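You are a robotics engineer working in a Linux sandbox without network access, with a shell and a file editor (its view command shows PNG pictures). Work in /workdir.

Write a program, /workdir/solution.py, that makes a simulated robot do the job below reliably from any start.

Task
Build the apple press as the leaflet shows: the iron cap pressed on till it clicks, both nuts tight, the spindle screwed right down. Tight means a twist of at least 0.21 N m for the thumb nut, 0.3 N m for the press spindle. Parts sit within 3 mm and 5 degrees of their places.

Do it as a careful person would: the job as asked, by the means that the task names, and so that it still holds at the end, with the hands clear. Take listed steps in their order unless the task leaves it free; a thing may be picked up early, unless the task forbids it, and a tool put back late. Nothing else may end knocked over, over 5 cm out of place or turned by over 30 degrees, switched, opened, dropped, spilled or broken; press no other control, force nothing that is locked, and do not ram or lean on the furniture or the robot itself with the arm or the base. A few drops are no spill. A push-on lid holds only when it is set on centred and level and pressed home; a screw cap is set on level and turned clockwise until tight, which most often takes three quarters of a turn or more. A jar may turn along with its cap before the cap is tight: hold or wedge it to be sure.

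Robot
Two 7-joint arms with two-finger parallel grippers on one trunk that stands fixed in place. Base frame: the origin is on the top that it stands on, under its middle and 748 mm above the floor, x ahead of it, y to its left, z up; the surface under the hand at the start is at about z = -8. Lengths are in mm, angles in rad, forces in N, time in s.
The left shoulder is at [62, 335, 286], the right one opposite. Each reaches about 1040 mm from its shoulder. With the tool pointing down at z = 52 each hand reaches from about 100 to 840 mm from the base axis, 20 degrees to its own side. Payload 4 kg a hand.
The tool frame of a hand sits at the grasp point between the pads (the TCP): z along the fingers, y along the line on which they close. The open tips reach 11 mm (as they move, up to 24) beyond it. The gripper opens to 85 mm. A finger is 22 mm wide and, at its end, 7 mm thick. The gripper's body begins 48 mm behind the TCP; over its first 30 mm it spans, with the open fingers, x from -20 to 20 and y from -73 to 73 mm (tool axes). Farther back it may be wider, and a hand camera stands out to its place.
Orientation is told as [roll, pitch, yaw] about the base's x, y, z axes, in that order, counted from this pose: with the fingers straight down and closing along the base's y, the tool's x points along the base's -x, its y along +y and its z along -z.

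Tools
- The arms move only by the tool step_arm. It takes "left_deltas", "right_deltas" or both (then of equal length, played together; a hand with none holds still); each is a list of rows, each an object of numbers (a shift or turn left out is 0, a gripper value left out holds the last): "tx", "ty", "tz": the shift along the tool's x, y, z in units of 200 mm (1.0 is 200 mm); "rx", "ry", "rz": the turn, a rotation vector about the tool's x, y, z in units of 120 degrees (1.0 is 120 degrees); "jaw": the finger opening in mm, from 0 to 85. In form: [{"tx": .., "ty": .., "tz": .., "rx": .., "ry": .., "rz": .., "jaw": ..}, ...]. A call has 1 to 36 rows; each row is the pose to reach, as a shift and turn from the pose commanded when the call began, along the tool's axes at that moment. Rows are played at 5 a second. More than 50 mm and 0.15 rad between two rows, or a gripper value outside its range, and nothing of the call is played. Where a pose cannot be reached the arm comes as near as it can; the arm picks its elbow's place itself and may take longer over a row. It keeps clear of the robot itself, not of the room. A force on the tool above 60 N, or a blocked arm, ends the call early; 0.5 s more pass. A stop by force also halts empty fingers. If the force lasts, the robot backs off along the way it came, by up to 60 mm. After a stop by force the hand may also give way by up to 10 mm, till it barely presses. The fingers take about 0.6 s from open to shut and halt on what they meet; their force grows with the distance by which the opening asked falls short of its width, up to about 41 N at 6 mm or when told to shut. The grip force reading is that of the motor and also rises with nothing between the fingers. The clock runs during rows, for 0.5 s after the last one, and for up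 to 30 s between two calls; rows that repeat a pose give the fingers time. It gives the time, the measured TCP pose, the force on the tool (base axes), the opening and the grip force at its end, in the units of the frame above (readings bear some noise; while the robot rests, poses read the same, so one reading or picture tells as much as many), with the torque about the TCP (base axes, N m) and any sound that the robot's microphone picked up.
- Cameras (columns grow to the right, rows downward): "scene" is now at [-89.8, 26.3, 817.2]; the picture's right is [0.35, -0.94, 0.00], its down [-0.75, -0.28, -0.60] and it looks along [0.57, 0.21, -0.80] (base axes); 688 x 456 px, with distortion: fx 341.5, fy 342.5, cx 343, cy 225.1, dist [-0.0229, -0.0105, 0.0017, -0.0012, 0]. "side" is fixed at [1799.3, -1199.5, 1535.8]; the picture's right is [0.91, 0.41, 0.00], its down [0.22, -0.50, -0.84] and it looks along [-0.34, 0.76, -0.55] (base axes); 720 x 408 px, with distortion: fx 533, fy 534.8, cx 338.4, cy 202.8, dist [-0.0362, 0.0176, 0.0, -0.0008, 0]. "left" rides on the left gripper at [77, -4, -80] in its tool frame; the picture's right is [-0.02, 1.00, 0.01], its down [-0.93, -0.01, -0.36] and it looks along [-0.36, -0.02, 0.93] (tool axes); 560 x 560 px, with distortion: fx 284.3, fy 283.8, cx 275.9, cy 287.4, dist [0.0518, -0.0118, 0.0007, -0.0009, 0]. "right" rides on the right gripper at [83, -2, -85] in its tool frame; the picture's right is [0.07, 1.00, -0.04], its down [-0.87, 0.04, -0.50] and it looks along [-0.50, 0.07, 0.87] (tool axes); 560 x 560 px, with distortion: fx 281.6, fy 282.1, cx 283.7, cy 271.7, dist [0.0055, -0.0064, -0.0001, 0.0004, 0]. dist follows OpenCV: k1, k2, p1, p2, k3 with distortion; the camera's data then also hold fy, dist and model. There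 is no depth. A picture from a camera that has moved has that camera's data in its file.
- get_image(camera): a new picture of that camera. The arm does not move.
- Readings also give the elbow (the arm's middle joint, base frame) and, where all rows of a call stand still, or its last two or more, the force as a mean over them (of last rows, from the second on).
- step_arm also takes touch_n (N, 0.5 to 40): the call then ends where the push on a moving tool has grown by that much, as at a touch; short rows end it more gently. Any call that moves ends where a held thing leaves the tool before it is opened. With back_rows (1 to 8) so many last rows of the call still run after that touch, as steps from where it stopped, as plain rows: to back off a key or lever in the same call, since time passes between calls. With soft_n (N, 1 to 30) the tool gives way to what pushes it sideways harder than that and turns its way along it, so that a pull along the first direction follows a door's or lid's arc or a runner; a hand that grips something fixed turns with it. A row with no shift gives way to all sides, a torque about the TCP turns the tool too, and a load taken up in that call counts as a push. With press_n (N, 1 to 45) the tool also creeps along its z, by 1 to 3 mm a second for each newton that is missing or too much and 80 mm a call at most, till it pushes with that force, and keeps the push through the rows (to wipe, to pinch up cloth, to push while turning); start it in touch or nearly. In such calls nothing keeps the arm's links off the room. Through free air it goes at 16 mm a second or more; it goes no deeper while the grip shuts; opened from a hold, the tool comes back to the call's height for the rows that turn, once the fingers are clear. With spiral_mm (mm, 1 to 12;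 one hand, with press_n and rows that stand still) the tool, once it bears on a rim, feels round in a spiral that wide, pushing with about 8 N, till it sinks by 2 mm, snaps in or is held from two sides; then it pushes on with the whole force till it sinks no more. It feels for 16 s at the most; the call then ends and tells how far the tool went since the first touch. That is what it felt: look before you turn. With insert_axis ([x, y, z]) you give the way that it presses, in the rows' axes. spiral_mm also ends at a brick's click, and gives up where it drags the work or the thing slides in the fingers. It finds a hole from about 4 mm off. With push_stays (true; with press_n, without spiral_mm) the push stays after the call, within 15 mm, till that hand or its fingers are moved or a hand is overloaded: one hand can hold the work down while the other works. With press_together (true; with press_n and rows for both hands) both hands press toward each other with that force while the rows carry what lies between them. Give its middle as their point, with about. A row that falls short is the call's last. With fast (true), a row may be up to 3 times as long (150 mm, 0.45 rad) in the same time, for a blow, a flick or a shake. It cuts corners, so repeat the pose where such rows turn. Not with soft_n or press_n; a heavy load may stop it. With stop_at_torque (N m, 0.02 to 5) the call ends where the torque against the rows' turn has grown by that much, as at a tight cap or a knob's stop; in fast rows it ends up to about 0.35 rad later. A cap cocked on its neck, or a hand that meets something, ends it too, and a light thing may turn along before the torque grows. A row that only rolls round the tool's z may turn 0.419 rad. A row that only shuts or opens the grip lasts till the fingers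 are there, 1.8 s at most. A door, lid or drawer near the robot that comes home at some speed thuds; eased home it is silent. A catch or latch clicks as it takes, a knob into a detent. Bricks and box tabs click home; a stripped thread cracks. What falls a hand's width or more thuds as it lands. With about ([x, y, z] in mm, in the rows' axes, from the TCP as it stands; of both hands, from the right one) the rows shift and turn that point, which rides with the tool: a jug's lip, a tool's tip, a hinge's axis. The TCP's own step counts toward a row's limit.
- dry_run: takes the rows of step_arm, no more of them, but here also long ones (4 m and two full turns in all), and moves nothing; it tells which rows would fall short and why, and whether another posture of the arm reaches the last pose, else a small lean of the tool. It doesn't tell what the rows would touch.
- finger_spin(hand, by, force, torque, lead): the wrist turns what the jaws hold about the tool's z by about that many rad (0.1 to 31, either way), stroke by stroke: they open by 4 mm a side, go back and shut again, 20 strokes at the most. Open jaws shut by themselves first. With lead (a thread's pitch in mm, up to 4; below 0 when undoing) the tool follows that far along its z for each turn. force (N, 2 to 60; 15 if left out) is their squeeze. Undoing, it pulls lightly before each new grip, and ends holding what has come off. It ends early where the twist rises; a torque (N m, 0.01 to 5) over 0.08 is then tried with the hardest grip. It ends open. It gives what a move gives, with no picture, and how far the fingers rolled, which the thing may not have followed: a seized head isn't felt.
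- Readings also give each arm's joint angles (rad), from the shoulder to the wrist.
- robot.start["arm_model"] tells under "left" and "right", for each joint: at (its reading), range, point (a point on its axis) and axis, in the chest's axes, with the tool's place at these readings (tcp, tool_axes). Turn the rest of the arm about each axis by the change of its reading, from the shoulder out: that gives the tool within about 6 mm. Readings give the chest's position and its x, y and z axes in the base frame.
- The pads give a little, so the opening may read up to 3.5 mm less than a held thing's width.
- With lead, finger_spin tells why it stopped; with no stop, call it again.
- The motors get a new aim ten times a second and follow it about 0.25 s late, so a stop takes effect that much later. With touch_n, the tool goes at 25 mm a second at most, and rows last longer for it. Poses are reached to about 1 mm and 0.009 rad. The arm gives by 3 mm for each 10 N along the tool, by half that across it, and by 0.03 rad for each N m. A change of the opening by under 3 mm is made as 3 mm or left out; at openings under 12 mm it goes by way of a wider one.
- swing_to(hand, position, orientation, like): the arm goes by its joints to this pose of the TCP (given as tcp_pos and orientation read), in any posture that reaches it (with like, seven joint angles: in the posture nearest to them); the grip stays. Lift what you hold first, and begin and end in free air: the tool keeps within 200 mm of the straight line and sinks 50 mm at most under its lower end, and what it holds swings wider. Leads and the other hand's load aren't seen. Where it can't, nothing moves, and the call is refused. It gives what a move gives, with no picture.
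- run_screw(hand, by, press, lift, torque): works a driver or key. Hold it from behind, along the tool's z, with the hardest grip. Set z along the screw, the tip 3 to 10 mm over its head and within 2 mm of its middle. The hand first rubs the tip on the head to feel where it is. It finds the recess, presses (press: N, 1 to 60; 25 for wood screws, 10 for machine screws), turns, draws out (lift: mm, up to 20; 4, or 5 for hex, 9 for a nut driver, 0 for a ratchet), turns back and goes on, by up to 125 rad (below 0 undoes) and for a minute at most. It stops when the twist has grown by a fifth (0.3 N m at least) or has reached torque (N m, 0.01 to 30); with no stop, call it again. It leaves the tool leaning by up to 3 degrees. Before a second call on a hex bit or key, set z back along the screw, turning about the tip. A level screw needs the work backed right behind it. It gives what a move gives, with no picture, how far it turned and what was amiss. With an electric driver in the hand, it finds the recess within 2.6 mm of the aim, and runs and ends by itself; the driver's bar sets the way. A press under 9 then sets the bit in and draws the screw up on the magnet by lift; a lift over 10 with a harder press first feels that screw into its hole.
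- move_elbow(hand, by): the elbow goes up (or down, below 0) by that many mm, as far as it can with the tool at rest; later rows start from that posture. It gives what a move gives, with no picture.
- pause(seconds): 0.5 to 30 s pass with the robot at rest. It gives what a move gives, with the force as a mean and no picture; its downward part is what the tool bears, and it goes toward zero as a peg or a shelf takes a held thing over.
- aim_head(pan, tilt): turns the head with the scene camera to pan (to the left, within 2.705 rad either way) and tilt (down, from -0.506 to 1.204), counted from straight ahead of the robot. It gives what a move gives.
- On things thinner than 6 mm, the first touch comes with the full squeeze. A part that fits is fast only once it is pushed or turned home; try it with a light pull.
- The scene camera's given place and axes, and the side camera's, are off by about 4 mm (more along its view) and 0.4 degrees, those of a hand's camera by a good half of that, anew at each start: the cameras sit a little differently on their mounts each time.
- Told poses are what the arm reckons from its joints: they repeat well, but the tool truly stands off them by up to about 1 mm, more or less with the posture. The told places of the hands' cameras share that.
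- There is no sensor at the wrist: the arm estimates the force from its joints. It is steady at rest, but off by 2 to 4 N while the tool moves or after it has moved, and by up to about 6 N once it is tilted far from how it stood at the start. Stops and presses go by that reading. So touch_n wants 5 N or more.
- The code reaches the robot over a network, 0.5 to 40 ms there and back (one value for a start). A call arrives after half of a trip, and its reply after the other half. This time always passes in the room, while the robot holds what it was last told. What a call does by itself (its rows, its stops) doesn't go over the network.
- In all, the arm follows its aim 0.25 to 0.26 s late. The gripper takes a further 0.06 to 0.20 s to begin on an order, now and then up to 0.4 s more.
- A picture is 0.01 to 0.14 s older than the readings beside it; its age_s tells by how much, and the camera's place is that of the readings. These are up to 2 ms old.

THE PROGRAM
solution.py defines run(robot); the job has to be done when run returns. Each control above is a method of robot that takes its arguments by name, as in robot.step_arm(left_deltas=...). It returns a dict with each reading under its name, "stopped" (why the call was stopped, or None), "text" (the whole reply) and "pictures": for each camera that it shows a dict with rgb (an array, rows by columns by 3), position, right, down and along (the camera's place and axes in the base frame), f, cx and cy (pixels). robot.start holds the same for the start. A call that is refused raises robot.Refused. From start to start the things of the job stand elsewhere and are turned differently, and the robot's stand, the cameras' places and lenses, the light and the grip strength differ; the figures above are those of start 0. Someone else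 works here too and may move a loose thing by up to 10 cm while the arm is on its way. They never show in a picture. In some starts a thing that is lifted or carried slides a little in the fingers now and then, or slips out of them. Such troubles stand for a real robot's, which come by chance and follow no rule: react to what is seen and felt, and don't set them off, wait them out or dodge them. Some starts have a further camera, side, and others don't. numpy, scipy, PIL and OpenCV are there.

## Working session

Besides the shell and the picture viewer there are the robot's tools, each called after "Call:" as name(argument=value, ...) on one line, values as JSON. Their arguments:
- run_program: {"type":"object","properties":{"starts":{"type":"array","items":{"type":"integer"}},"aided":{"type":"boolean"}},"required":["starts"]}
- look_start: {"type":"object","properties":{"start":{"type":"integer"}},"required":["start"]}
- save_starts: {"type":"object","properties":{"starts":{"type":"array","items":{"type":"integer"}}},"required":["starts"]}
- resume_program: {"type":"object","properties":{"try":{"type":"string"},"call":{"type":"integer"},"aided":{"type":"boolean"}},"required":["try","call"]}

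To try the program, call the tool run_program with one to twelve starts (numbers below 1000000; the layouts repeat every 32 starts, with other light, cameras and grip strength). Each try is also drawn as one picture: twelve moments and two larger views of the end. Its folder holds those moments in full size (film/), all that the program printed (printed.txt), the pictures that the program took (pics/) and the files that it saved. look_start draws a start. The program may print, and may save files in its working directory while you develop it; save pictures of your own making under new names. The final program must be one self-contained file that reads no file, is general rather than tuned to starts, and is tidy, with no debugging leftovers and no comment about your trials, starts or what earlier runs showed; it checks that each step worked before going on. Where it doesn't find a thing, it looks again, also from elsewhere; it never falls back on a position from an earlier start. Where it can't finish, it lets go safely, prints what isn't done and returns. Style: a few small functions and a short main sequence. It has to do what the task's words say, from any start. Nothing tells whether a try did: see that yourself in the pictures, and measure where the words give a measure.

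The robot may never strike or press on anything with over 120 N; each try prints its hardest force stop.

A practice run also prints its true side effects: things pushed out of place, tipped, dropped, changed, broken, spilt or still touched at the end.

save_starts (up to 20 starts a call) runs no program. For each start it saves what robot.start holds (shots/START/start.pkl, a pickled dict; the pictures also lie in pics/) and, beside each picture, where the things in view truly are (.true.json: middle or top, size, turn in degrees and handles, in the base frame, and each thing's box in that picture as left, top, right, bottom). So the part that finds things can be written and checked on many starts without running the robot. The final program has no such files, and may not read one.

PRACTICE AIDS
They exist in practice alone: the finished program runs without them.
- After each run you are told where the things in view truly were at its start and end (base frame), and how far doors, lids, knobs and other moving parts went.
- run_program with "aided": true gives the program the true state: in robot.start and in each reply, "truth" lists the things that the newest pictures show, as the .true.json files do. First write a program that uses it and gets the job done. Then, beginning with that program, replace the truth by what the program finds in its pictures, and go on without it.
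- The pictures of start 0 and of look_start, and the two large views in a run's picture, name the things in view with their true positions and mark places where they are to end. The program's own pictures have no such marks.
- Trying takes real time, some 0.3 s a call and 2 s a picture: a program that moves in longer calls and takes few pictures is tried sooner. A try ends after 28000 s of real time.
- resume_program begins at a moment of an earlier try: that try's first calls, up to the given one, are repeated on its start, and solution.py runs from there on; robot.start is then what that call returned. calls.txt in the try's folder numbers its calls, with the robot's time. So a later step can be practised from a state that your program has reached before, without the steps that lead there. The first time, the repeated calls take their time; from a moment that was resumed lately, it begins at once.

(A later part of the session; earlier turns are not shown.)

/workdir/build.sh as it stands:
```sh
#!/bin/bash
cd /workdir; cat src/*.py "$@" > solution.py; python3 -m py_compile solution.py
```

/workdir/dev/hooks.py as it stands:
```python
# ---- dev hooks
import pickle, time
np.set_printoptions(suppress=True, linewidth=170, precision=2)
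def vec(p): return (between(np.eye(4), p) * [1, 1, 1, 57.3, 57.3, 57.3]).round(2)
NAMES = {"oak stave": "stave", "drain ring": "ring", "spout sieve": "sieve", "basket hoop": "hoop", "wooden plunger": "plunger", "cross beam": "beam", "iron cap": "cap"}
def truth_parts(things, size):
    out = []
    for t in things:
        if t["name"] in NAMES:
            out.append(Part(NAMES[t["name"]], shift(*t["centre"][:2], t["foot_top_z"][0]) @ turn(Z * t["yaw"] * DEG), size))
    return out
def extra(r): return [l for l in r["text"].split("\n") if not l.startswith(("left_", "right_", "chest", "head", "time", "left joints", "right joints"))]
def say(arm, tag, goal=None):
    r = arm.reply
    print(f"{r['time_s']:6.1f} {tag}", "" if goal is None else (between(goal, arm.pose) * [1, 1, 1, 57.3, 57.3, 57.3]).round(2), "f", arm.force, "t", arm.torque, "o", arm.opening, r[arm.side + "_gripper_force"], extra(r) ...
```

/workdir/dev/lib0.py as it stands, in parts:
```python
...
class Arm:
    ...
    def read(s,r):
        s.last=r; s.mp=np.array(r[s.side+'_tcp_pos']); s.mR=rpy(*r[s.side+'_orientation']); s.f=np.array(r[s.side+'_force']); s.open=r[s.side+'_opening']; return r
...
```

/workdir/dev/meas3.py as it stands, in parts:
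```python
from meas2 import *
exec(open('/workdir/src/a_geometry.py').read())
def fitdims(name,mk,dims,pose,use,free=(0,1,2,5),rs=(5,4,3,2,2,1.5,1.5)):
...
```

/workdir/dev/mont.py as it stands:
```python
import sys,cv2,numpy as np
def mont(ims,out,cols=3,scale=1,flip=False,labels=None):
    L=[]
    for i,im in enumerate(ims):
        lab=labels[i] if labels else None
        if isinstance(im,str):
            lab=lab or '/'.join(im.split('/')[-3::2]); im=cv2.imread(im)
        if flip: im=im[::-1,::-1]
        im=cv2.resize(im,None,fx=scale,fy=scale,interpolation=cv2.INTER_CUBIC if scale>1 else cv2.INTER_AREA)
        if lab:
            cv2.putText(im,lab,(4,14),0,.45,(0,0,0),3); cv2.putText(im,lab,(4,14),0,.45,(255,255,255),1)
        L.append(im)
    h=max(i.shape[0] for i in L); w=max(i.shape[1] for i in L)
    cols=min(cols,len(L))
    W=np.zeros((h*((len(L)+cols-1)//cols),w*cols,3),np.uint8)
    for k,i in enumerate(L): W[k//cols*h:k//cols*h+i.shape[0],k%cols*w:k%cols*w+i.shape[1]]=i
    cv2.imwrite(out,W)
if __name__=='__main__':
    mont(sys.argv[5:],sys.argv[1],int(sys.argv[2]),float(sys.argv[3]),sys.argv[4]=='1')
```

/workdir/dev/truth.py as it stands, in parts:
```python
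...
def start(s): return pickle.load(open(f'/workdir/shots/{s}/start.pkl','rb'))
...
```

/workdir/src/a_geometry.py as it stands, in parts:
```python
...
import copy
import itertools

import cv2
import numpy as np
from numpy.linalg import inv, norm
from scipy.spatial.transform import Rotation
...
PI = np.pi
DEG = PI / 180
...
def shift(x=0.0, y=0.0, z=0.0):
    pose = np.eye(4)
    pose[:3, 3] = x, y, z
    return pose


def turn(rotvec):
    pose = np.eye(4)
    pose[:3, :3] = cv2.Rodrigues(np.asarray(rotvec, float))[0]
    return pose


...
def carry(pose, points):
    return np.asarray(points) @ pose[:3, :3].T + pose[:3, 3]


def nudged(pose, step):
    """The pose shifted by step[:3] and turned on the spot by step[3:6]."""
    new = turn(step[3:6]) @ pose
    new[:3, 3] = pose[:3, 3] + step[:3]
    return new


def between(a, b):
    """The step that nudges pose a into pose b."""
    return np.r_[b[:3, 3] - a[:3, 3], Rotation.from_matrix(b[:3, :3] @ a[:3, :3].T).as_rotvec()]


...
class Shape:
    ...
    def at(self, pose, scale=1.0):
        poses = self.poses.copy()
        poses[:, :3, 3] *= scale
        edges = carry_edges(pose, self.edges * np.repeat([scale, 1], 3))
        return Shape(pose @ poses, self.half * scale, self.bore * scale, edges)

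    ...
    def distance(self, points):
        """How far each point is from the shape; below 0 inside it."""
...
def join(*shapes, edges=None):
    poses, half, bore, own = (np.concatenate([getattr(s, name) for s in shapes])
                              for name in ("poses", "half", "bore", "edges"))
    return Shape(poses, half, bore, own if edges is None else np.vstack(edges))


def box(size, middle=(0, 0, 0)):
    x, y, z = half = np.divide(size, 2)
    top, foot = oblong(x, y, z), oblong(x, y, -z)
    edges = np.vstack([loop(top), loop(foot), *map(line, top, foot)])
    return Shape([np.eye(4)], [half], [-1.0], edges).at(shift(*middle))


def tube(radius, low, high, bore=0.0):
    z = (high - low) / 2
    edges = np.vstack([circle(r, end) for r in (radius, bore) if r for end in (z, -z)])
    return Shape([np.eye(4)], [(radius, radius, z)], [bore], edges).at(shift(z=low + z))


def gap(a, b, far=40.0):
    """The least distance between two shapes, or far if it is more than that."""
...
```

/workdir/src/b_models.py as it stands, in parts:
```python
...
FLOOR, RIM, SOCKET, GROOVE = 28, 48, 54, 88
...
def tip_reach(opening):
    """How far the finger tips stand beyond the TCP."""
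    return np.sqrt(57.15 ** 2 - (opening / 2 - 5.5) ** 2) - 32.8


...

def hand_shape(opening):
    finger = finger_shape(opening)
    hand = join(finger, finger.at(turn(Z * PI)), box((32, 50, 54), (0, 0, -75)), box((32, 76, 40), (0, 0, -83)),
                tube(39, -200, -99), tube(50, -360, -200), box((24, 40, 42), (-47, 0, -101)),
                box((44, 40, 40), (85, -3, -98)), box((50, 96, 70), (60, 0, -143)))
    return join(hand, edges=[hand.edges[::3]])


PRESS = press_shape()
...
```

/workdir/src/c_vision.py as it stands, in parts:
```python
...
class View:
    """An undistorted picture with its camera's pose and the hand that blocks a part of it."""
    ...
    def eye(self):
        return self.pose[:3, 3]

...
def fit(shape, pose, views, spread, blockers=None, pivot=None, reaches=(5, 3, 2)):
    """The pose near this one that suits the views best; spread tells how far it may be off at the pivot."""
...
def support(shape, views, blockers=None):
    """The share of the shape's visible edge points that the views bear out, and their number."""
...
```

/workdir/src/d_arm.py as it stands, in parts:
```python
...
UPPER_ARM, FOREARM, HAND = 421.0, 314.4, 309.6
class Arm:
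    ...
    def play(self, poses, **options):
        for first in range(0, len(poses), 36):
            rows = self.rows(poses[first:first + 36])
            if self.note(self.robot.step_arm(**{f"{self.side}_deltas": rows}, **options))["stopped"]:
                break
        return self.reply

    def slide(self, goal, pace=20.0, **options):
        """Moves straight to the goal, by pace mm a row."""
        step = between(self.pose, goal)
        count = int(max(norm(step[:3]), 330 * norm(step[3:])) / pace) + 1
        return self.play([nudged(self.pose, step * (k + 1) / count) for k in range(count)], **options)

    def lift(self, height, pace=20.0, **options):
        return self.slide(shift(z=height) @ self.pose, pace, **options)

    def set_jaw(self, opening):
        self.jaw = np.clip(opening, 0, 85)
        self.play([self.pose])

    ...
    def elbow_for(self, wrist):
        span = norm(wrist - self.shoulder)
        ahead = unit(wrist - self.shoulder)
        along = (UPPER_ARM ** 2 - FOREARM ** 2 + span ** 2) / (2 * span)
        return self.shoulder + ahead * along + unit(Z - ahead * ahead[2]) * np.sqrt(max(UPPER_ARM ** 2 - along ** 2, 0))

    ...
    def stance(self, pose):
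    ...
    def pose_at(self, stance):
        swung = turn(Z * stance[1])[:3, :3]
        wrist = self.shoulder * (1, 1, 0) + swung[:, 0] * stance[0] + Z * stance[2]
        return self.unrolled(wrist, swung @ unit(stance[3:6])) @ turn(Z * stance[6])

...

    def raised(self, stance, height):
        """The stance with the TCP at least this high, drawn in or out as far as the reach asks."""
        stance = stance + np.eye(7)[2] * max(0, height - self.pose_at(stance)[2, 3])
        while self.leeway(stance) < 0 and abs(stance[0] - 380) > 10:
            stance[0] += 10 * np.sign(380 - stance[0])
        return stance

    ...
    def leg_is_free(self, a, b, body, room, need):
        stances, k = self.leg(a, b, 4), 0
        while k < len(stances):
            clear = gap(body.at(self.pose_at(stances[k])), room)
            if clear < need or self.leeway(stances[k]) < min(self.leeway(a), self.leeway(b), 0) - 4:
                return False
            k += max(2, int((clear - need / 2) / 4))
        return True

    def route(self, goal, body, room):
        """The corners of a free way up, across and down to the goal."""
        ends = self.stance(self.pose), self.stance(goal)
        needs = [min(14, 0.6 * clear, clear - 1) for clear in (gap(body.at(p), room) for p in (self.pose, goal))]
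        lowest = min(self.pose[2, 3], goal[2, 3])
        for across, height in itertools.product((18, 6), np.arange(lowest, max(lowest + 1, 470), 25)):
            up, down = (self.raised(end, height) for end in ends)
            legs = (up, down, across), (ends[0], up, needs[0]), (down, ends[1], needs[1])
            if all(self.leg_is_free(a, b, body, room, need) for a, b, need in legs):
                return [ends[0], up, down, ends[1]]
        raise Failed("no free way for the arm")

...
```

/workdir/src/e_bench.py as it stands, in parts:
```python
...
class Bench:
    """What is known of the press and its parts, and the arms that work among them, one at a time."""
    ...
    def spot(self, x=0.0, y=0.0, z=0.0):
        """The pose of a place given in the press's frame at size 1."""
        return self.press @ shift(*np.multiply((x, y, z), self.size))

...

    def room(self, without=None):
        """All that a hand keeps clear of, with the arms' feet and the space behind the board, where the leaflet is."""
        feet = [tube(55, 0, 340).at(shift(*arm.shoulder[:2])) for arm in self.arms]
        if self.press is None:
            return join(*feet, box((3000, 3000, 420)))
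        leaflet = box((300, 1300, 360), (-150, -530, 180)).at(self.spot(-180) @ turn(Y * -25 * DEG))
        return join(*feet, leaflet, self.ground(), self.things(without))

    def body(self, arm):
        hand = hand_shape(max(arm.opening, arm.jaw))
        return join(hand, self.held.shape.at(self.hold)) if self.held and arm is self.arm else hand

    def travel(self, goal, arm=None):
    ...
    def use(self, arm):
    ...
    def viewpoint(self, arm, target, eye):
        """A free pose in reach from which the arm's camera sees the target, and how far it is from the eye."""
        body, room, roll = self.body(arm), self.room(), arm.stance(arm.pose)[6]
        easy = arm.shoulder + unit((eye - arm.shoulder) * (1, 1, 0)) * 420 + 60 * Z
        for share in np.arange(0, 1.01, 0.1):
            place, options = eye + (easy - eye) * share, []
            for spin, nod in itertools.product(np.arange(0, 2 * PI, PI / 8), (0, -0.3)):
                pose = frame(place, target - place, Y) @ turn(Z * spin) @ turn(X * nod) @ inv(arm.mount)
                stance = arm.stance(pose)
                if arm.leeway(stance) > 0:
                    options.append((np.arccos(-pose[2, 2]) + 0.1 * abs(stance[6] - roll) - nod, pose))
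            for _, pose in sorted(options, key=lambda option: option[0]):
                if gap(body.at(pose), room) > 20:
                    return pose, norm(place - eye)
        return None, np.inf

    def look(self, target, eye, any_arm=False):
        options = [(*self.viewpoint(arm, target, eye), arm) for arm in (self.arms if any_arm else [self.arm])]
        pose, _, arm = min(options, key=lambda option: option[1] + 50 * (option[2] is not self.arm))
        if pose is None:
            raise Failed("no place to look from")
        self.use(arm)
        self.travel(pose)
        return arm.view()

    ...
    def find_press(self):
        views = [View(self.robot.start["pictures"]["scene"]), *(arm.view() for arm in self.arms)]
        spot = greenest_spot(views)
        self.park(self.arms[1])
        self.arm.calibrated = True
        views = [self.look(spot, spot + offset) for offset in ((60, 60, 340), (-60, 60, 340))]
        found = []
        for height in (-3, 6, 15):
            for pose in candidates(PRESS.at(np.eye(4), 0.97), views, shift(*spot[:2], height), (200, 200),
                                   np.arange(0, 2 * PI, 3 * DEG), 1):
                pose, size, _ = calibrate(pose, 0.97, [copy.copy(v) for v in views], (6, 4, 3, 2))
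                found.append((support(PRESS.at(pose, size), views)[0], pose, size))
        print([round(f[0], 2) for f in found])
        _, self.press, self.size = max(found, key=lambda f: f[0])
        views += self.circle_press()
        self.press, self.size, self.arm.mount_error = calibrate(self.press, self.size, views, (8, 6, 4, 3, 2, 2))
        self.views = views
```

```bash
cd /workdir && python3 - <<'E'
p='src/a_geometry.py'; s=open(p).read()
s=s.replace('''import itertools

''','''import itertools
from collections import namedtuple
from functools import lru_cache

''')
open(p,'w').write(s)

p='src/b_models.py'; s=open(p).read()
s=s.replace('''def hand_shape(opening):''','''@lru_cache(maxsize=200)
def hand_shape(opening):''')
s=s.rstrip()+'''
OBLONG = ("sieve", "stave", "beam")

# Where a part can be pinched: height, distance from its axis, width, the fingers' headings, and how awkward it is.
ROUND, FACES, EDGES = np.arange(20) * PI / 10, (0, PI), (PI / 2, -PI / 2)
PINCHES = {
    "sieve": [(40, 0, 4, FACES, 0), (36, 0, 33, EDGES, 2)],
    "ring": [(12.5, 0, 0, ROUND, 0), (7, 31, 28, ROUND, 2)],
    "stave": [(105, 0, 9, FACES, 0), (102, 0, 25.8, EDGES, 2)],
    "hoop": [(17, 57.5, 16, ROUND, 0)],
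    "plunger": [(102, 0, 28, ROUND, 0)],
    "cap": [(12.5, 0, 35.8, ROUND, 0)],
    "beam": [(12.5, 0, 29.6, FACES, 0)],
    "nut": [(13.5, 0, 29, ROUND, 0)],
    "spindle": [(75, 0, 20, FACES, 0), (45, 0, 10, EDGES, 1)],
}
Grip = namedtuple("Grip", "pose width free shut cost")


@lru_cache(maxsize=None)
def grips(kind, size):
    """The ways to hold a part.  A pinch of width 0 spreads the fingers in a hole instead."""
    found = []
    for height, radius, width, headings, cost in PINCHES[kind]:
        width *= size
        tilts = np.arange(-120, 121, 15) * DEG if width else [0]
        openings = (width, width + 17, 0) if width else (0, 0, 19)
        for heading, tilt, depth in itertools.product(headings, tilts, (10, 6, 3, 0, -3, -6)):
            pose = turn(Z * heading) @ shift(0, radius * size, height * size) @ turn(X * PI) @ turn(Y * tilt)
            found.append(Grip(pose @ shift(z=depth - tip_reach(width)), *openings, cost + (10 - depth) / 10))
    return found


'''
open(p,'w').write(s)

p='src/d_arm.py'; s=open(p).read()
s=s.replace('''    def set_jaw(self''','''    def creep(self, goal, tip, heights):
        """Comes down toward the goal in steps, each of which makes up for what the tip was off by."""
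        self.slide(shift(z=heights[0]) @ goal)
        for height in heights[1:]:
            off = carry(goal, tip) + Z * height - carry(self.pose, tip)
            self.slide(shift(*off * (0.7, 0.7, 1)) @ self.pose)

    def set_jaw(self''')
s=s.replace('''    def raised(self''','''    def clearance(self, pose, body, room):
        """How near the body at this pose, or the arm behind it, comes to the room."""
        wrist = carry(pose, -HAND * Z)
        elbow = self.elbow_for(wrist)
        links = np.vstack([np.linspace(self.shoulder, elbow, 16)[4:], np.linspace(elbow, wrist, 10)])
        return min(gap(body.at(pose), room), room.distance(links).min() - 45)

    def raised(self''')
s=s.replace("clear = gap(body.at(self.pose_at(stances[k])), room)","clear = self.clearance(self.pose_at(stances[k]), body, room)")
s=s.replace("for clear in (gap(body.at(p), room) for p","for clear in (self.clearance(p, body, room) for p")
open(p,'w').write(s)

p='src/e_bench.py'; s=open(p).read()
a=s.index("    def room(self"); b=s.index("    def body(self")
s=s[:a]+'''    def surroundings(self):
        """The arms' feet, and the space behind the board, where the leaflet leans."""
        feet = [tube(55, 0, 270).at(shift(*arm.shoulder[:2])) for arm in self.arms]
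        slope = box((100, 1000, 290), (-50, -380, 145)).at(shift(-180) @ turn(Y * -25 * DEG))
        return join(*feet, join(slope, box((150, 1000, 262), (-375, -380, 131))).at(self.press))

    def room(self):
        if self.press is None:
            return box((3000, 3000, 420))
        return join(self.surroundings(), self.ground(), self.things())

'''+s[b:]
s=s.replace("if gap(body.at(pose), room) > 20:","if arm.clearance(pose, body, room) > 20:")
open(p,'w').write(s)
E
cat > src/f_handling.py <<'E'


# ---------------------------------------------------------------- picking and placing

Seat = namedtuple("Seat", "pose lead")      # lead: how far over its place a part begins to engage
Move = namedtuple("Move", "arm grip seat")


def slant(pose):
    return np.arccos(np.clip(-pose[2, 2], -1, 1))


def plan(bench, part, start, seats):
    """The best way to take the part from start to one of the seats in one grip, if there is any."""
    things, ground, known = join(bench.surroundings(), bench.things(part)), bench.ground(), {}
    seats = [Seat(seat.pose @ turn(Z * heading), seat.lead)
             for seat in seats for heading in (FACES if part.kind in OBLONG else ROUND)]

    def trouble(arm, grip, tool):
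        leeway = min(arm.leeway(arm.stance(shift(z=z) @ tool)) for z in (0, 45))
        if leeway < 0 or gap(hand_shape(grip.width).at(tool), ground, 3) < 1.2:
            return np.inf
        clear = arm.clearance(tool, hand_shape(grip.free), things)
        return 10 / (leeway + 15) + 6 / (clear + 1) if clear > 0 else np.inf

    def cost(arm, grip, pose):
        tool = pose @ grip.pose
        key = arm, grip.width, *tool.round(2).ravel()
        if key not in known:
            known[key] = trouble(arm, grip, tool)
        return known[key]

    ways = [(g.cost + slant(start @ g.pose) + slant(g.pose), g) for g in grips(part.kind, bench.size)
            if max(slant(start @ g.pose), slant(g.pose)) < 1.4]
    least, best = np.inf, None
    for awkward, grip in sorted(ways, key=lambda way: way[0]):
        for arm in bench.arms:
            total = awkward + 0.25 * (arm is not bench.arm) + 0.5 * (not arm.calibrated)
            if total < least and total + cost(arm, grip, start) < least:
                seat = min(seats, key=lambda seat: cost(arm, grip, seat.pose))
                total += cost(arm, grip, start) + cost(arm, grip, seat.pose)
                if total < least and gap(hand_shape(grip.width + 3).at(grip.pose), part.shape, 3) > 0.5:
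                    least, best = total, Move(arm, grip, seat)
    return best


def pick(bench, part, move):
    arm, grip = move.arm, move.grip
    bench.use(arm)
    arm.jaw = grip.free
    bench.travel(shift(z=45) @ part.pose @ grip.pose)
    view, others = arm.view(), bench.things(part)
    before = part.pose
    part.pose = fit(part.shape, part.pose, [view], (2, 2, 0.2, 0.005, 0.005, 0.05), others, reaches=(8, 4, 2))
    log("pregrasp", vec(inv(before) @ part.pose), support(part.shape.at(part.pose), [view], others))
    goal = part.pose @ grip.pose
    arm.slide(shift(z=24) @ goal)
    arm.slide(goal, touch_n=10)
    say(arm, "at", goal)
    arm.set_jaw(grip.shut)
    say(arm, "shut %.1f" % grip.width, goal)
    bench.held, bench.hold = part, inv(grip.pose)
    arm.lift(25, 9)


def sight(bench):
    """Measures how the held part sits in the fingers, and returns how the press is displaced for this posture."""
    arm, part, view = bench.arm, bench.held, bench.arm.view()
    pose = fit(part.shape, arm.pose @ bench.hold, [view], (1, 0.3, 1, 0.003, 0.01, 0.005), bench.things(),
               arm.pose @ shift(z=14), (3, 2))
    log("hold", vec(inv(arm.pose @ bench.hold) @ pose), support(part.shape.at(pose), [view], bench.things()))
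    bench.hold = inv(arm.pose) @ pose
    blockers = join(part.shape.at(pose), *(p.shape.at(p.pose) for p in bench.parts if p.built_in))
    press = fit(PRESS.at(np.eye(4), bench.size), bench.press, [view], (0.7, 0.7, 0.4, 0, 0, 0.002), blockers,
                reaches=(3, 2))
    log("press", vec(inv(bench.press) @ press), support(PRESS.at(press, bench.size), [view], blockers))
    return press @ inv(bench.press)


def put(bench, seat):
    """Lowers the held part into the seat, and returns how far over it the part stays."""
    arm = bench.arm
    bench.travel(shift(z=seat.lead + 12) @ seat.pose @ inv(bench.hold))
    place = sight(bench) @ seat.pose

    def height():
        return (arm.pose @ bench.hold)[2, 3] - place[2, 3]

    arm.creep(place @ inv(bench.hold), bench.hold[:3, 3], seat.lead + np.array([8, 5, 2]))
    log("over", vec(inv(place) @ arm.pose @ bench.hold))
    arm.lift(-height() - 3, 3, touch_n=8)
    log("down", vec(inv(place) @ arm.pose @ bench.hold), arm.force, arm.reply["stopped"])
    if height() > 2.5:
        arm.play([arm.pose] * 4, press_n=8, spiral_mm=4, insert_axis=(-arm.pose[2, :3]).tolist())
        say(arm, "spiral")
        log("down", vec(inv(place) @ arm.pose @ bench.hold))
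    return height()


def release(bench, grip):
    arm, part = bench.arm, bench.held
    part.pose, bench.held = arm.pose @ bench.hold, None
    arm.set_jaw(grip.free)
    arm.lift(40)
E
cat >> dev/hooks.py <<'E'
def log(*a): print("      ", *[(round(float(x[0]), 2), x[1]) if isinstance(x, tuple) else x for x in a])
E
cat > dev/x3.py <<'E'
def seats(b):
    sock = lambda k: Seat(b.press @ turn(Z * k * PI / 5) @ shift(SOCKET * b.size, 0, FLOOR * b.size) @ turn(Z * PI / 2), 20)
    return [("sieve", Seat(b.spot(GROOVE, 0, FLOOR) @ turn(Z * PI / 2), 20)), ("ring", Seat(b.spot(z=FLOOR), 20)),
            *(("stave", sock(k)) for k in (5, 4, 6, 3, 7, 2, 8, 1, 9, 0)), ("hoop", Seat(b.spot(z=129), 14)),
            ("plunger", Seat(b.spot(z=37), 110)), ("cap", Seat(b.spot(z=144), 10))]
def run(robot):
    b = Bench(robot)
    b.find_press()
    print(vec(b.press), b.size, vec(b.arm.mount_error))
    b.parts = truth_parts(robot.start["truth"], b.size)
    for kind, seat in seats(b):
        part = min((p for p in b.parts if p.kind == kind and not p.built_in), key=lambda p: norm(p.pose[:3, 3] - b.press[:3, 3]))
        t = time.process_time(); move = plan(b, part, part.pose, [seat])
        print("==", kind, move.arm.side, round(slant(move.grip.pose) / DEG), move.grip.cost, "cpu", round(time.process_time() - t, 1))
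        pick(b, part, move); put(b, move.seat)
        if kind == "cap": break
        release(b, move.grip); part.built_in = True
        v = b.arm.view(); part.pose = fit(part.shape, move.seat.pose, [v], (.7, .7, .5, .02, .02, .03), b.things(part))
        log("seated", vec(inv(move.seat.pose) @ part.pose), support(part.shape.at(part.pose), [v], b.things(part)))
    a = b.arm
    for n in (15, 30, 45):
        a.play([a.pose] * 6, press_n=n); say(a, f"press {n}"); log(vec(inv(b.press) @ a.pose @ b.hold))
    release(b, move.grip); a.view()
    print([(p.kind, vec(p.pose).tolist()) for p in b.parts])
E
./build.sh dev/hooks.py dev/x3.py; python3 --version
```

```text
Python 3.13.15
```

Call:
run_program(starts=[0], aided=true)

```text
start 0: the program ran to its end; ended at 458 s after 255 calls; force stops 0; side effects: the hand isn't clear of press hoop; picture: runs/009_start0/film.png
truly, at the start (base frame, mm): oak stave middle [570.0, -75.0, 59.0], turned 94.0 degrees; oak stave middle [566.0, -31.0, 59.0], turned -85.0 degrees; oak stave middle [562.0, 14.0, 59.0], turned -85.0 degrees; oak stave middle [558.0, 58.0, 59.0], turned -85.0 degrees; oak stave middle [531.0, 115.0, 59.0], turned 94.0 degrees; oak stave middle [469.0, -84.0, 59.0], turned -85.0 degrees; oak stave middle [443.0, -47.0, 59.0], turned 92.0 degrees; oak stave middle [460.0, 4.0, 59.0], turned -87.0 degrees; oak stave middle [456.0, 49.0, 59.0], turned -85.0 degrees; oak stave middle [452.0, 93.0, 59.0], turned -85.0 degrees; drain ring middle [574.0, 477.0, 8.0], turned -161.0 degrees; spout sieve middle [630.0, 398.0, 25.0], turned -84.0 degrees; basket hoop middle [420.0, 460.0, 12.0], turned 169.0 degrees; wooden plunger middle [318.0, 626.0, 60.0], turned 106.0 degrees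; cross beam middle [621.0, -108.0, 14.0], turned -82.0 degrees; iron cap middle [609.0, 551.0, 11.0], turned -56.0 degrees
truly, at the end (base frame, mm): oak stave middle [528.0, 267.0, 86.0], turned -85.0 degrees; oak stave middle [496.0, 214.0, 87.0], turned -157.0 degrees; oak stave middle [487.0, 313.0, 86.0], turned -13.0 degrees; oak stave middle [454.0, 310.0, 87.0], turned 23.0 degrees; oak stave middle [425.0, 257.0, 87.0], turned -85.0 degrees; oak stave middle [520.0, 236.0, 87.0], turned 58.0 degrees; oak stave middle [515.0, 296.0, 86.0], turned 131.0 degrees; oak stave middle [464.0, 212.0, 87.0], turned -13.0 degrees; oak stave middle [437.0, 229.0, 87.0], turned -49.0 degrees; oak stave middle [430.0, 289.0, 87.0], turned 60.0 degrees; drain ring middle [574.0, 477.0, 8.0], turned -161.0 degrees; spout sieve middle [560.0, 269.0, 52.0], turned 95.0 degrees; basket hoop middle [476.0, 264.0, 137.0], turned 94.0 degrees; wooden plunger middle [476.0, 262.0, 87.0], turned -120.0 degrees; cross beam middle [621.0, -108.0, 14.0], turned -82.0 degrees; iron cap middle [476.0, 262.0, 142.0], turned -121.0 degrees
  -0.11  0.05  0.06  0.  ] (0.83, 183)
== plunger left 0 0.0 cpu 0.5
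       pregrasp [ 0.33 -0.28 -0.13 -0.05  0.27  0.02] (0.74, 187)
 406.4 at [-0.24  0.22  0.01  0.06 -0.06 -0.04] f [ 1.7 -0.8  1.3] t [0.33 0.07 0.11] o 44.4 0.0 []
 408.0 shut 27.2 [-0.24  0.32  0.01  0.06 -0.06 -0.04] f [ 1.4 -1.4  1.6] t [0.37 0.06 0.11] o 27.2 41.2 []
       hold [-0.79 -0.42 -0.92 -0.08  0.19  0.  ] (0.77, 159)
       press [-0.46 -0.21 -0.17  0.    0.    0.  ] (0.63, 256)
       over [ -0.26   0.4  111.95   0.15  -0.1   -0.35]
       down [ 0.03  0.7  -2.65  0.15 -0.1  -0.35] [ 1.  -0.4 -0.6] None
       seated [ 0.44 -0.27  0.03 -0.02  1.14  0.  ] (0.39, 124)
== cap left 0 0.0 cpu 0.3
       pregrasp [ 0.27  0.22 -0.11  0.02  0.03  0.  ] (0.74, 73)
 438.8 at [ 0.06 -0.19  0.38  0.09 -0.19 -0.3 ] f [-0.3 -0.5  1. ] t [-0.07 -0.05 -0.07] o 52.0 0.1 []
 440.4 shut 34.7 [-0.14  0.71  0.88  0.09 -0.19 -0.3 ] f [ 0.2 -0.5  1.1] t [-0.03  0.   -0.07] o 34.8 40.3 []
       hold [-0.62 -0.17 -1.46 -0.01 -0.1   0.  ] (0.69, 51)
       press [-0.63 -0.26 -0.27  0.    0.    0.02] (0.66, 312)
       over [-0.07  0.41 12.2  -0.12  0.12  0.09]
       down [ 0.29  0.39 -3.3  -0.12  0.12  0.09] [ 1.3 -0.5  1.1] None
 451.5 press 15  f [-1.2 -0.7 14.6] t [0.22 0.23 0.01] o 34.8 41.0 []
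       [   0.1    -1.01  131.31    0.26   -0.01 -125.84]
 453.3 press 30  f [-3.9 -0.1 28.9] t [0.2  0.33 0.08] o 34.8 40.4 ['heard: snap']
       [   0.32   -0.98  128.22    0.61   -0.07 -125.84]
 455.0 press 45  f [-4.4  1.7 32.4] t [0.17 0.36 0.02] o 34.4 40.8 []
       [   1.38   -0.29  113.11    0.64   -0.45 -125.84]
[('stave', [527.77, 267.12, 30.8, 0.22, -0.11, -85.1]), ('stave', [496.38, 214.07, 30.84, 0.59, 0.01, -156.74]), ('stave', [487.29, 313.02, 30.85, 0.17, 0.1, -13.09]), ('stave', [455.07, 310.21, 30.93, -0.01, -0.05, 23.38]), ('stave', [423.48, 257.59, 30.91, -0.08, 0.01, -85.05]), ('stave', [520.71, 235.59, 30.92, 0.09, -0.08, 58.88]), ('stave', [514.73, 296.43, 30.93, 0.24, -0.33, 131.08]), ('stave', [464.13, 210.76, 30.91, 0.26, -0.04, -13.79]), ('stave', [436.38, 227.66, 30.88, 0.34, -0.16, -49.78]), ('stave', [430.63, 289.14, 30.92, 0.02, -0.11, 58.71]), ('ring', [475.81, 261.36, 30.67, 0.02, 0.12, 131.29]), ('sieve', [560.81, 269.97, 30.85, 0.06, -0.26, 95.3]), ('hoop', [476.23, 264.19, 128.62, -0.02, 0.09, 95.26]), ('plunger', [475.24, 262.07, 39.51, 1.19, 0.7, -120.75]), ('beam', [621.0, -108.0, 4.0, 0.0, 0.0, -82.01]), ('cap', [477.1, 262.14, 116.71, 0.65, -0.42, -120.59])]
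```

```bash
cd /workdir && sed -n 1,32p runs/009_start0/printed.txt | cut -c1-150; grep -E "==|over|down|spiral|travel" runs/009_start0/printed.txt | sed -n 10,60p | cut -c1-110; f=(runs/009_start0/pics/*_left.png); n=${#f[@]}; python3 dev/mont.py view/a.png 3 0.8 0 ${f[10]} ${f[12]} ${f[13]} ${f[n-5]} ${f[n-2]} ${f[n-1]}
```

```text
[np.float64(0.4), np.float64(0.39), np.float64(0.38)]
[475.7  262.31   3.6    0.     0.     5.25] 0.970008978065269 [ 2.23  1.87 -1.19 -0.22 -0.08 -0.19]
== sieve left 0 0.0 cpu 0.1
       pregrasp [-0.19 -0.41 -0.   -0.05  0.01 -0.23] (0.73, 84)
  38.4 at [ 0.17  0.46 -0.24  0.15  0.08  0.02] f [1.4 0.3 1.9] t [-0.01  0.27  0.02] o 20.8 0.0 []
  39.5 shut 3.9 [ 0.17  0.46  0.26 -0.29 -0.08  0.02] f [ 1.4 -0.3  2.1] t [ 0.02  0.24 -0.01] o 4.0 37.1 []
       hold [ 0.39 -0.39 -0.1  -0.02  0.19 -0.11] (0.75, 42)
       press [ 0.06  0.11 -0.37  0.    0.   -0.01] (0.92, 582)
       over [ 0.18 -0.1  21.68 -0.14 -0.1  -0.15]
       down [-0.1   0.23  0.88 -0.02 -0.1  -0.15] [ 0.5  0.6 -0.1] stopped in row 9 (left hand): the force on the tool changed by as much as was asked
       seated [-0.16 -0.09  0.09 -0.13 -0.2   0.05] (0.74, 53)
== ring left 0 0.7 cpu 0.6
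       pregrasp [ 0.26 -0.29 -0.21  0.07 -0.01 -0.  ] (0.85, 148)
  65.2 at [-0.15  0.67 -0.5  -0.44  0.    0.1 ] f [ 1.9 -0.2  0.7] t [0.1  0.26 0.18] o 0.0 32.9 []
  66.3 shut 0.0 [-0.15  0.77 -0.5  -0.38  0.   -0.41] f [2.2 0.1 0.8] t [0.09 0.29 0.17] o 18.8 0.0 []
       hold [ 0.03  0.19  0.31 -0.    0.01  0.  ] (0.12, 104)
       press [-0.61  0.02  0.07  0.    0.    0.01] (0.87, 425)
       over [ 0.12 -0.67 22.08  0.25  0.23  0.23]
       down [ 0.17 -0.32 -2.72  0.25  0.23  0.23] [1.6 0.  1.1] None
       seated [-0.78  0.54 -0.09  0.09  0.02  0.03] (0.17, 91)
== stave left 0 0.0 cpu 0.1
       pregrasp [-0.39 -0.4   0.   -0.06 -0.05 -0.34] (0.8, 89)
  87.7 at [ 0.09 -0.13 -0.59  0.26 -0.33 -0.04] f [ 1.4 -0.4  0.1] t [-0.03  0.24  0.07] o 26.0 0.2 []
  88.8 shut 8.7 [-0.31  0.77 -0.59  0.26 -0.33 -0.04] f [ 1.6 -1.1  0. ] t [0.03 0.19 0.07] o 8.8 40.2 []
       hold [-1.71  0.51  0.44  0.04  0.3  -0.08] (0.83, 71)
       press [ 0.19 -0.06 -0.14  0.    0.   -0.01] (0.9, 638)
       over [-0.33  0.55 22.43  0.04  0.3   0.17]
       down [-0.05  0.32  0.13  0.04  0.3   0.17] [ 1.4 -0.8  0.4] stopped in row 9 (left hand): the force on the tool changed by as much as was asked
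       seated [-0.08 -0.05  0.15 -0.06 -0.04 -0.29] (0.81, 83)
== stave left 0 0.0 cpu 0.1
       pregrasp [ 0.17 -0.04  0.01  0.02  0.03  0.03] (0.71, 67)
 115.1 at [ 0.47  0.23  0.3  -0.01 -0.15 -0.15] f [ 0.4 -0.4  0.6] t [0.02 0.03 0.12] o 25.6 0.1 []
== stave left 0 0.0 cpu 0.1
       over [ 0.08  0.53 22.38 -0.12 -0.07 -0.24]
       down [ 0.15  0.22  0.58 -0.12 -0.07 -0.24] [1.5 0.  0.9] stopped in row 9 (left hand): the force on the
== stave left 0 0.0 cpu 0.1
       over [-0.42  0.49 22.29 -0.07  0.28 -0.21]
       down [ 0.35  0.12  0.79  0.04  0.16 -0.21] [ 1.3 -1.   0.5] stopped in row 9 (left hand): the force on 
== stave left 0 0.0 cpu 0.1
       over [ 0.12 -0.2  20.65  0.04 -0.16  0.1 ]
       down [ 0.7  -0.34  0.45  0.04 -0.04  0.05] [ 1.2 -1.7  6.1] None
== stave left 0 0.0 cpu 0.1
       over [ 0.44 -0.07 22.14  0.28 -0.04 -0.12]
       down [ 0.34  0.26  1.04  0.28  0.07 -0.12] [ 1.  -0.7  1. ] stopped in row 9 (left hand): the force on 
== stave left 0 0.0 cpu 0.1
       over [ 0.23 -0.49 21.71  0.    0.21 -0.22]
       down [ 0.59 -0.31  0.71  0.    0.21 -0.22] [-1.   0.4  7.7] None
== stave left 0 0.0 cpu 0.1
       over [-0.03 -0.35 21.97 -0.11 -0.13 -0.22]
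       down [ 0.35  0.15 17.87 -0.06 -0.13 -0.22] [ 1.4 -0.7  0.1] stopped in row 5 (left hand): the force on 
 254.0 spiral  f [-2.  -1.1  8.6] t [ 0.22  0.39 -0.04] o 8.8 41.1 ['the left tool went since the first touch:
       down [ 0.11  0.44  0.07 -0.23 -0.36  0.18]
== stave left 0 0.0 cpu 0.1
       over [-0.88 -0.07 22.36 -0.39 -0.09 -0.27]
       down [-1.   -0.5  17.86 -0.39 -0.09 -0.27] [ 1.6 -0.1  0.1] stopped in row 5 (left hand): the force on 
 292.3 spiral  f [1.8 2.2 8.4] t [ 0.22  0.49 -0.04] o 8.8 41.3 ['the left tool went since the first touch: [-
       down [-1.08  0.08 -0.23 -0.56  0.02 -0.1 ]
== stave left 0 0.0 cpu 0.0
       over [ 0.73  0.35 22.34  0.06 -0.05 -0.05]
       down [ 0.45  0.42  1.24  0.06 -0.05 -0.05] [ 1.  -0.1  0.7] stopped in row 9 (left hand): the force on 
== stave left 0 0.0 cpu 0.0
       over [ 0.33  0.49 21.88  0.08 -0.17 -0.19]
       down [ 0.47  0.98 18.18  0.08 -0.17 -0.19] [ 1.3  0.5 -0.1] stopped in row 4 (left hand): the force on 
 355.0 spiral  f [-0.3 -3.9 10.4] t [-0.18  0.34  0.08] o 8.8 40.7 ['the left tool went since the first touch:
       down [ 2.18  1.23  0.4   0.13 -0.86 -0.99]
== hoop left 0 0.0 cpu 0.6
       over [ 0.02  0.1  16.23  0.13 -0.15 -0.02]
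       down [-0.29 -0.27  5.04  0.22 -0.22  0.1 ] [ 1.3 -1.   1.2] stopped in row 7 (left hand): the force on 
 392.9 spiral  f [ 0.1 -0.2  8.1] t [0.16 0.13 0.12] o 13.2 40.8 ['the left tool went since the first touch: [
       down [ 1.36 -1.09  4.68  0.07 -0.32 -1.62]
== plunger left 0 0.0 cpu 0.5
       over [ -0.26   0.4  111.95   0.15  -0.1   -0.35]
       down [ 0.03  0.7  -2.65  0.15 -0.1  -0.35] [ 1.  -0.4 -0.6] None
== cap left 0 0.0 cpu 0.3
       over [-0.07  0.41 12.2  -0.12  0.12  0.09]
       down [ 0.29  0.39 -3.3  -0.12  0.12  0.09] [ 1.3 -0.5  1.1] None
```

View /workdir/view/a.png

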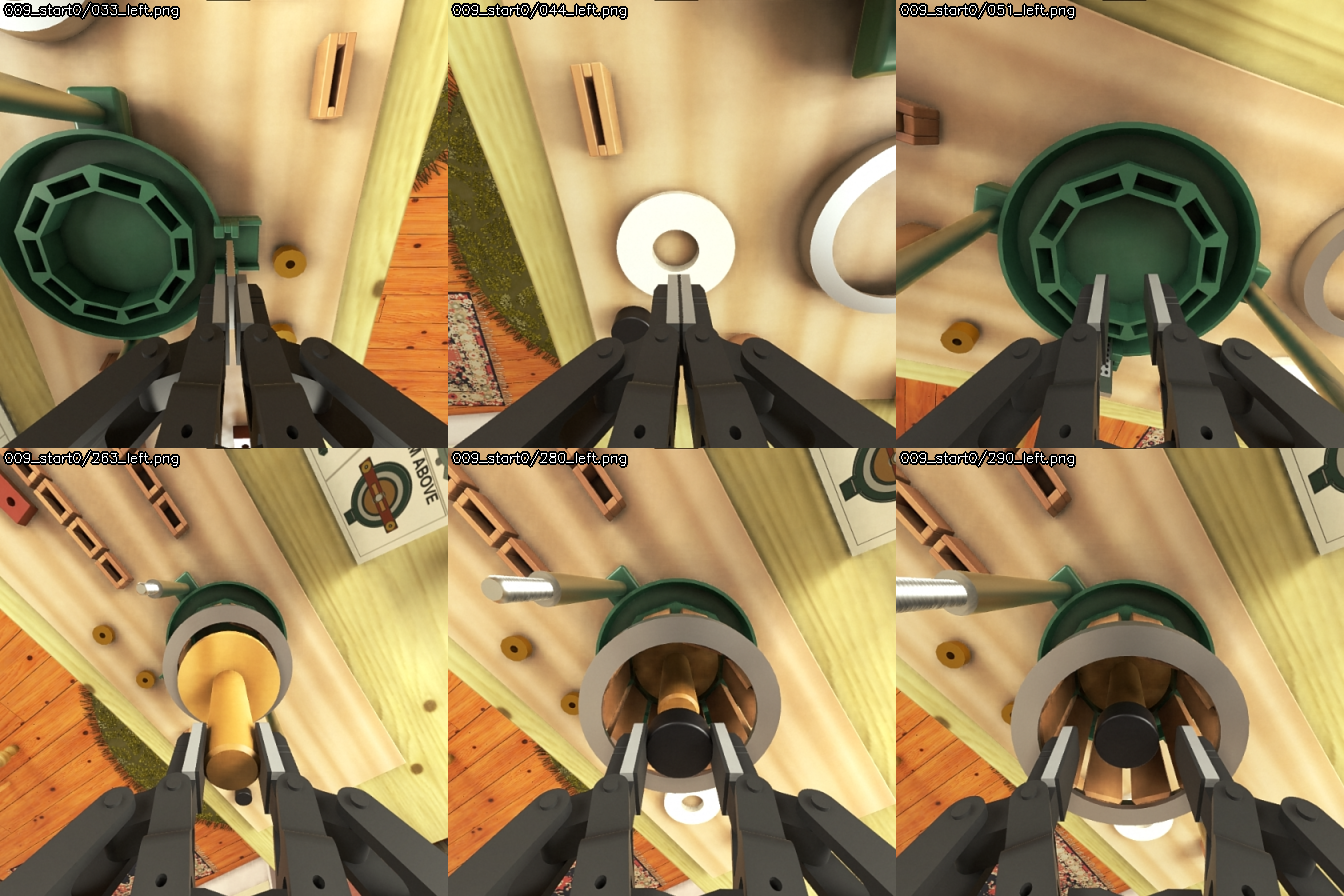

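```bash
cd /workdir && python3 - <<'E'
p='src/b_models.py'; s=open(p).read()
s=s.replace("cost + (10 - depth) / 10","cost + (10 - depth) / 3")
open(p,'w').write(s)
p='src/f_handling.py'; s=open(p).read()
s=s.replace("6 / (clear + 1) if","3 / (clear + 1.5) if")
open(p,'w').write(s)
p='src/d_arm.py'; s=open(p).read()
a=s.index("    def creep("); b=s.index("    def set_jaw")
s=s[:a]+'''    def creep(self, hold, place, heights):
        """Brings what it holds down toward the place in steps, each of which makes up for what it was off by."""
        self.slide(shift(z=heights[0]) @ place @ inv(hold))
        for height in heights[1:]:
            off = between(self.pose @ hold, shift(z=height) @ place)
            self.slide(nudged(self.pose @ hold, off * (0.7, 0.7, 1, 0, 0, 0.7)) @ inv(hold))

'''+s[b:]
open(p,'w').write(s)
p='src/f_handling.py'; s=open(p).read()
s=s.replace("arm.creep(place @ inv(bench.hold), bench.hold[:3, 3], seat","arm.creep(bench.hold, place, seat")
open(p,'w').write(s)
p='src/e_bench.py'; s=open(p).read()
s=s.replace("option[1] + 50 *","option[1] + 120 *")
s=s.replace('''        print([round(f[0], 2) for f in found])
''','')
s+='''
    def look_round(self):
        sights = [((-30, 300), (-80, 260, 330)), ((40, 380), (60, 420, 300)), ((100, 240), (140, 240, 300))]
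        return [self.look(self.spot(x, side * y)[:3, 3], self.spot(u, side * v, w)[:3, 3], any_arm=True)
                for side in (1, -1) for (x, y), (u, v, w) in sights[::side]]
'''
open(p,'w').write(s)
E
cat >> dev/hooks.py <<'E'
_init = View.__init__
def _keep(self, picture, mount_error=np.eye(4), hand=None):
    _init(self, picture, mount_error, hand); self.picture = picture
View.__init__ = _keep
def pack(v): return dict(picture=v.picture, pose=v.pose, hand=v.hand and vars(v.hand))
E
cat > dev/x4.py <<'E'
def run(robot):
    b = Bench(robot)
    b.find_press()
    views = b.views + b.look_round()
    pickle.dump(dict(press=b.press, size=b.size, views=[pack(v) for v in views], errors=[a.mount_error for a in b.arms]), open("survey.pkl", "wb"))
    print(vec(b.press)[[0, 1, 2, 5]], round(b.size, 3), round(support(PRESS.at(b.press, b.size), b.views)[0], 2), b.arm.side)
E
./build.sh dev/hooks.py dev/x4.py
```

```text
(no output)
```

Call:
run_program(starts=[0,2,13], aided=true)

```text
start 0: the program ran to its end; ended at 55 s after 31 calls; force stops 0; side effects: none; picture: runs/010_start0/film.png
truly, at the start (base frame, mm): oak stave middle [570.0, -75.0, 59.0], turned 94.0 degrees; oak stave middle [566.0, -31.0, 59.0], turned -85.0 degrees; oak stave middle [562.0, 14.0, 59.0], turned -85.0 degrees; oak stave middle [558.0, 58.0, 59.0], turned -85.0 degrees; oak stave middle [531.0, 115.0, 59.0], turned 94.0 degrees; oak stave middle [469.0, -84.0, 59.0], turned -85.0 degrees; oak stave middle [443.0, -47.0, 59.0], turned 92.0 degrees; oak stave middle [460.0, 4.0, 59.0], turned -87.0 degrees; oak stave middle [456.0, 49.0, 59.0], turned -85.0 degrees; oak stave middle [452.0, 93.0, 59.0], turned -85.0 degrees; drain ring middle [574.0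, 477.0, 8.0], turned -161.0 degrees; spout sieve middle [630.0, 398.0, 25.0], turned -84.0 degrees; basket hoop middle [420.0, 460.0, 12.0], turned 169.0 degrees; wooden plunger middle [318.0, 626.0, 60.0], turned 106.0 degrees; cross beam middle [621.0, -108.0, 14.0], turned -82.0 degrees; iron cap middle [609.0, 551.0, 11.0], turned -56.0 degrees
truly, at the end (base frame, mm): oak stave middle [570.0, -75.0, 59.0], turned 94.0 degrees; oak stave middle [566.0, -31.0, 59.0], turned -85.0 degrees; oak stave middle [562.0, 14.0, 59.0], turned -85.0 degrees; oak stave middle [558.0, 58.0, 59.0], turned -85.0 degrees; oak stave middle [531.0, 115.0, 59.0], turned 94.0 degrees; oak stave middle [469.0, -84.0, 59.0], turned -85.0 degrees; oak stave middle [443.0, -47.0, 59.0], turned 92.0 degrees; oak stave middle [460.0, 4.0, 59.0], turned -87.0 degrees; oak stave middle [456.0, 49.0, 59.0], turned -85.0 degrees; oak stave middle [452.0, 93.0, 59.0], turned -85.0 degrees; drain ring middle [574.0, 477.0, 8.0], turned -161.0 degrees; spout sieve middle [630.0, 398.0, 25.0], turned -84.0 degrees; basket hoop middle [420.0, 460.0, 12.0], turned 169.0 degrees; wooden plunger middle [318.0, 626.0, 60.0], turned 106.0 degrees; cross beam middle [621.0, -108.0, 14.0], turned -82.0 degrees; iron cap middle [609.0, 551.0, 11.0], turned -56.0 degrees
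[475.57 262.21   3.83   5.23] 0.97 0.83 left

start 2: the program ran to its end; ended at 58 s after 31 calls; force stops 0; side effects: none; picture: runs/010_start2/film.png
truly, at the start (base frame, mm): oak stave middle [761.0, -222.0, 60.0], turned -44.0 degrees; oak stave middle [742.0, -180.0, 60.0], turned -44.0 degrees; oak stave middle [711.0, -150.0, 60.0], turned -44.0 degrees; oak stave middle [673.0, -136.0, 60.0], turned -44.0 degrees; oak stave middle [647.0, -90.0, 60.0], turned -44.0 degrees; oak stave middle [690.0, -292.0, 60.0], turned -54.0 degrees; oak stave middle [673.0, -252.0, 60.0], turned -48.0 degrees; oak stave middle [642.0, -222.0, 60.0], turned -44.0 degrees; oak stave middle [610.0, -192.0, 60.0], turned -42.0 degrees; oak stave middle [578.0, -139.0, 60.0], turned -29.0 degrees; drain ring middle [338.0, 342.0, 10.0], turned -140.0 degrees; spout sieve middle [513.0, 164.0, 26.0], turned -44.0 degrees; basket hoop middle [236.0, 50.0, 14.0], turned 119.0 degrees; wooden plunger middle [147.0, 170.0, 61.0], turned 136.0 degrees; cross beam middle [789.0, -98.0, 16.0], turned -53.0 degrees; iron cap middle [392.0, 175.0, 13.0], turned 110.0 degrees
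truly, at the end (base frame, mm): oak stave middle [761.0, -222.0, 60.0], turned -44.0 degrees; oak stave middle [742.0, -180.0, 60.0], turned -44.0 degrees; oak stave middle [711.0, -150.0, 60.0], turned -44.0 degrees; oak stave middle [673.0, -136.0, 60.0], turned -44.0 degrees; oak stave middle [647.0, -90.0, 60.0], turned -44.0 degrees; oak stave middle [690.0, -292.0, 60.0], turned -54.0 degrees; oak stave middle [673.0, -252.0, 60.0], turned -48.0 degrees; oak stave middle [642.0, -222.0, 60.0], turned -44.0 degrees; oak stave middle [610.0, -192.0, 60.0], turned -42.0 degrees; oak stave middle [578.0, -139.0, 60.0], turned -29.0 degrees; drain ring middle [338.0, 342.0, 10.0], turned -140.0 degrees; spout sieve middle [513.0, 164.0, 26.0], turned -44.0 degrees; basket hoop middle [236.0, 50.0, 14.0], turned 119.0 degrees; wooden plunger middle [147.0, 170.0, 61.0], turned 136.0 degrees; cross beam middle [789.0, -98.0, 16.0], turned -53.0 degrees; iron cap middle [392.0, 175.0, 13.0], turned 110.0 degrees
[487.65 -22.49   5.22  46.27] 0.951 0.82 left

start 13: the program ran to its end; ended at 64 s after 33 calls; force stops 0; side effects: none; picture: runs/010_start13/film.png
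truly, at the start (base frame, mm): oak stave middle [277.0, -197.0, 62.0], turned -148.0 degrees; oak stave middle [321.0, -188.0, 62.0], turned 40.0 degrees; oak stave middle [353.0, -158.0, 62.0], turned 43.0 degrees; oak stave middle [385.0, -128.0, 62.0], turned -137.0 degrees; oak stave middle [410.0, -83.0, 62.0], turned -136.0 degrees; oak stave middle [204.0, -133.0, 62.0], turned -150.0 degrees; oak stave middle [252.0, -115.0, 62.0], turned -137.0 degrees; oak stave middle [284.0, -85.0, 62.0], turned -134.0 degrees; oak stave middle [303.0, -31.0, 62.0], turned -119.0 degrees; oak stave middle [348.0, -25.0, 62.0], turned 46.0 degrees; drain ring middle [704.0, 135.0, 11.0], turned 7.0 degrees; spout sieve middle [683.0, 45.0, 28.0], turned -146.0 degrees; basket hoop middle [607.0, 216.0, 15.0], turned -118.0 degrees; wooden plunger middle [658.0, 431.0, 58.0], turned 145.0 degrees; cross beam middle [336.0, -259.0, 18.0], turned 44.0 degrees; iron cap middle [853.0, 211.0, 14.0], turned 169.0 degrees
truly, at the end (base frame, mm): oak stave middle [277.0, -197.0, 62.0], turned -148.0 degrees; oak stave middle [321.0, -188.0, 62.0], turned 40.0 degrees; oak stave middle [353.0, -158.0, 62.0], turned 43.0 degrees; oak stave middle [385.0, -128.0, 62.0], turned -137.0 degrees; oak stave middle [410.0, -83.0, 62.0], turned -136.0 degrees; oak stave middle [204.0, -133.0, 62.0], turned -150.0 degrees; oak stave middle [252.0, -115.0, 62.0], turned -137.0 degrees; oak stave middle [284.0, -85.0, 62.0], turned -134.0 degrees; oak stave middle [303.0, -31.0, 62.0], turned -119.0 degrees; oak stave middle [348.0, -25.0, 62.0], turned 46.0 degrees; drain ring middle [704.0, 135.0, 11.0], turned 7.0 degrees; spout sieve middle [683.0, 45.0, 28.0], turned -146.0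 degrees; basket hoop middle [607.0, 216.0, 15.0], turned -118.0 degrees; wooden plunger middle [658.0, 431.0, 58.0], turned 145.0 degrees; cross beam middle [336.0, -259.0, 18.0], turned 44.0 degrees; iron cap middle [853.0, 211.0, 14.0], turned 169.0 degrees
[493.05  58.84   7.03 -47.  ] 0.953 0.76 left
```

```bash
cd /workdir && ls runs/011*/ && df -h . | tail -1
```

```text
ls: cannot access 'runs/011*/': No such file or directory
```

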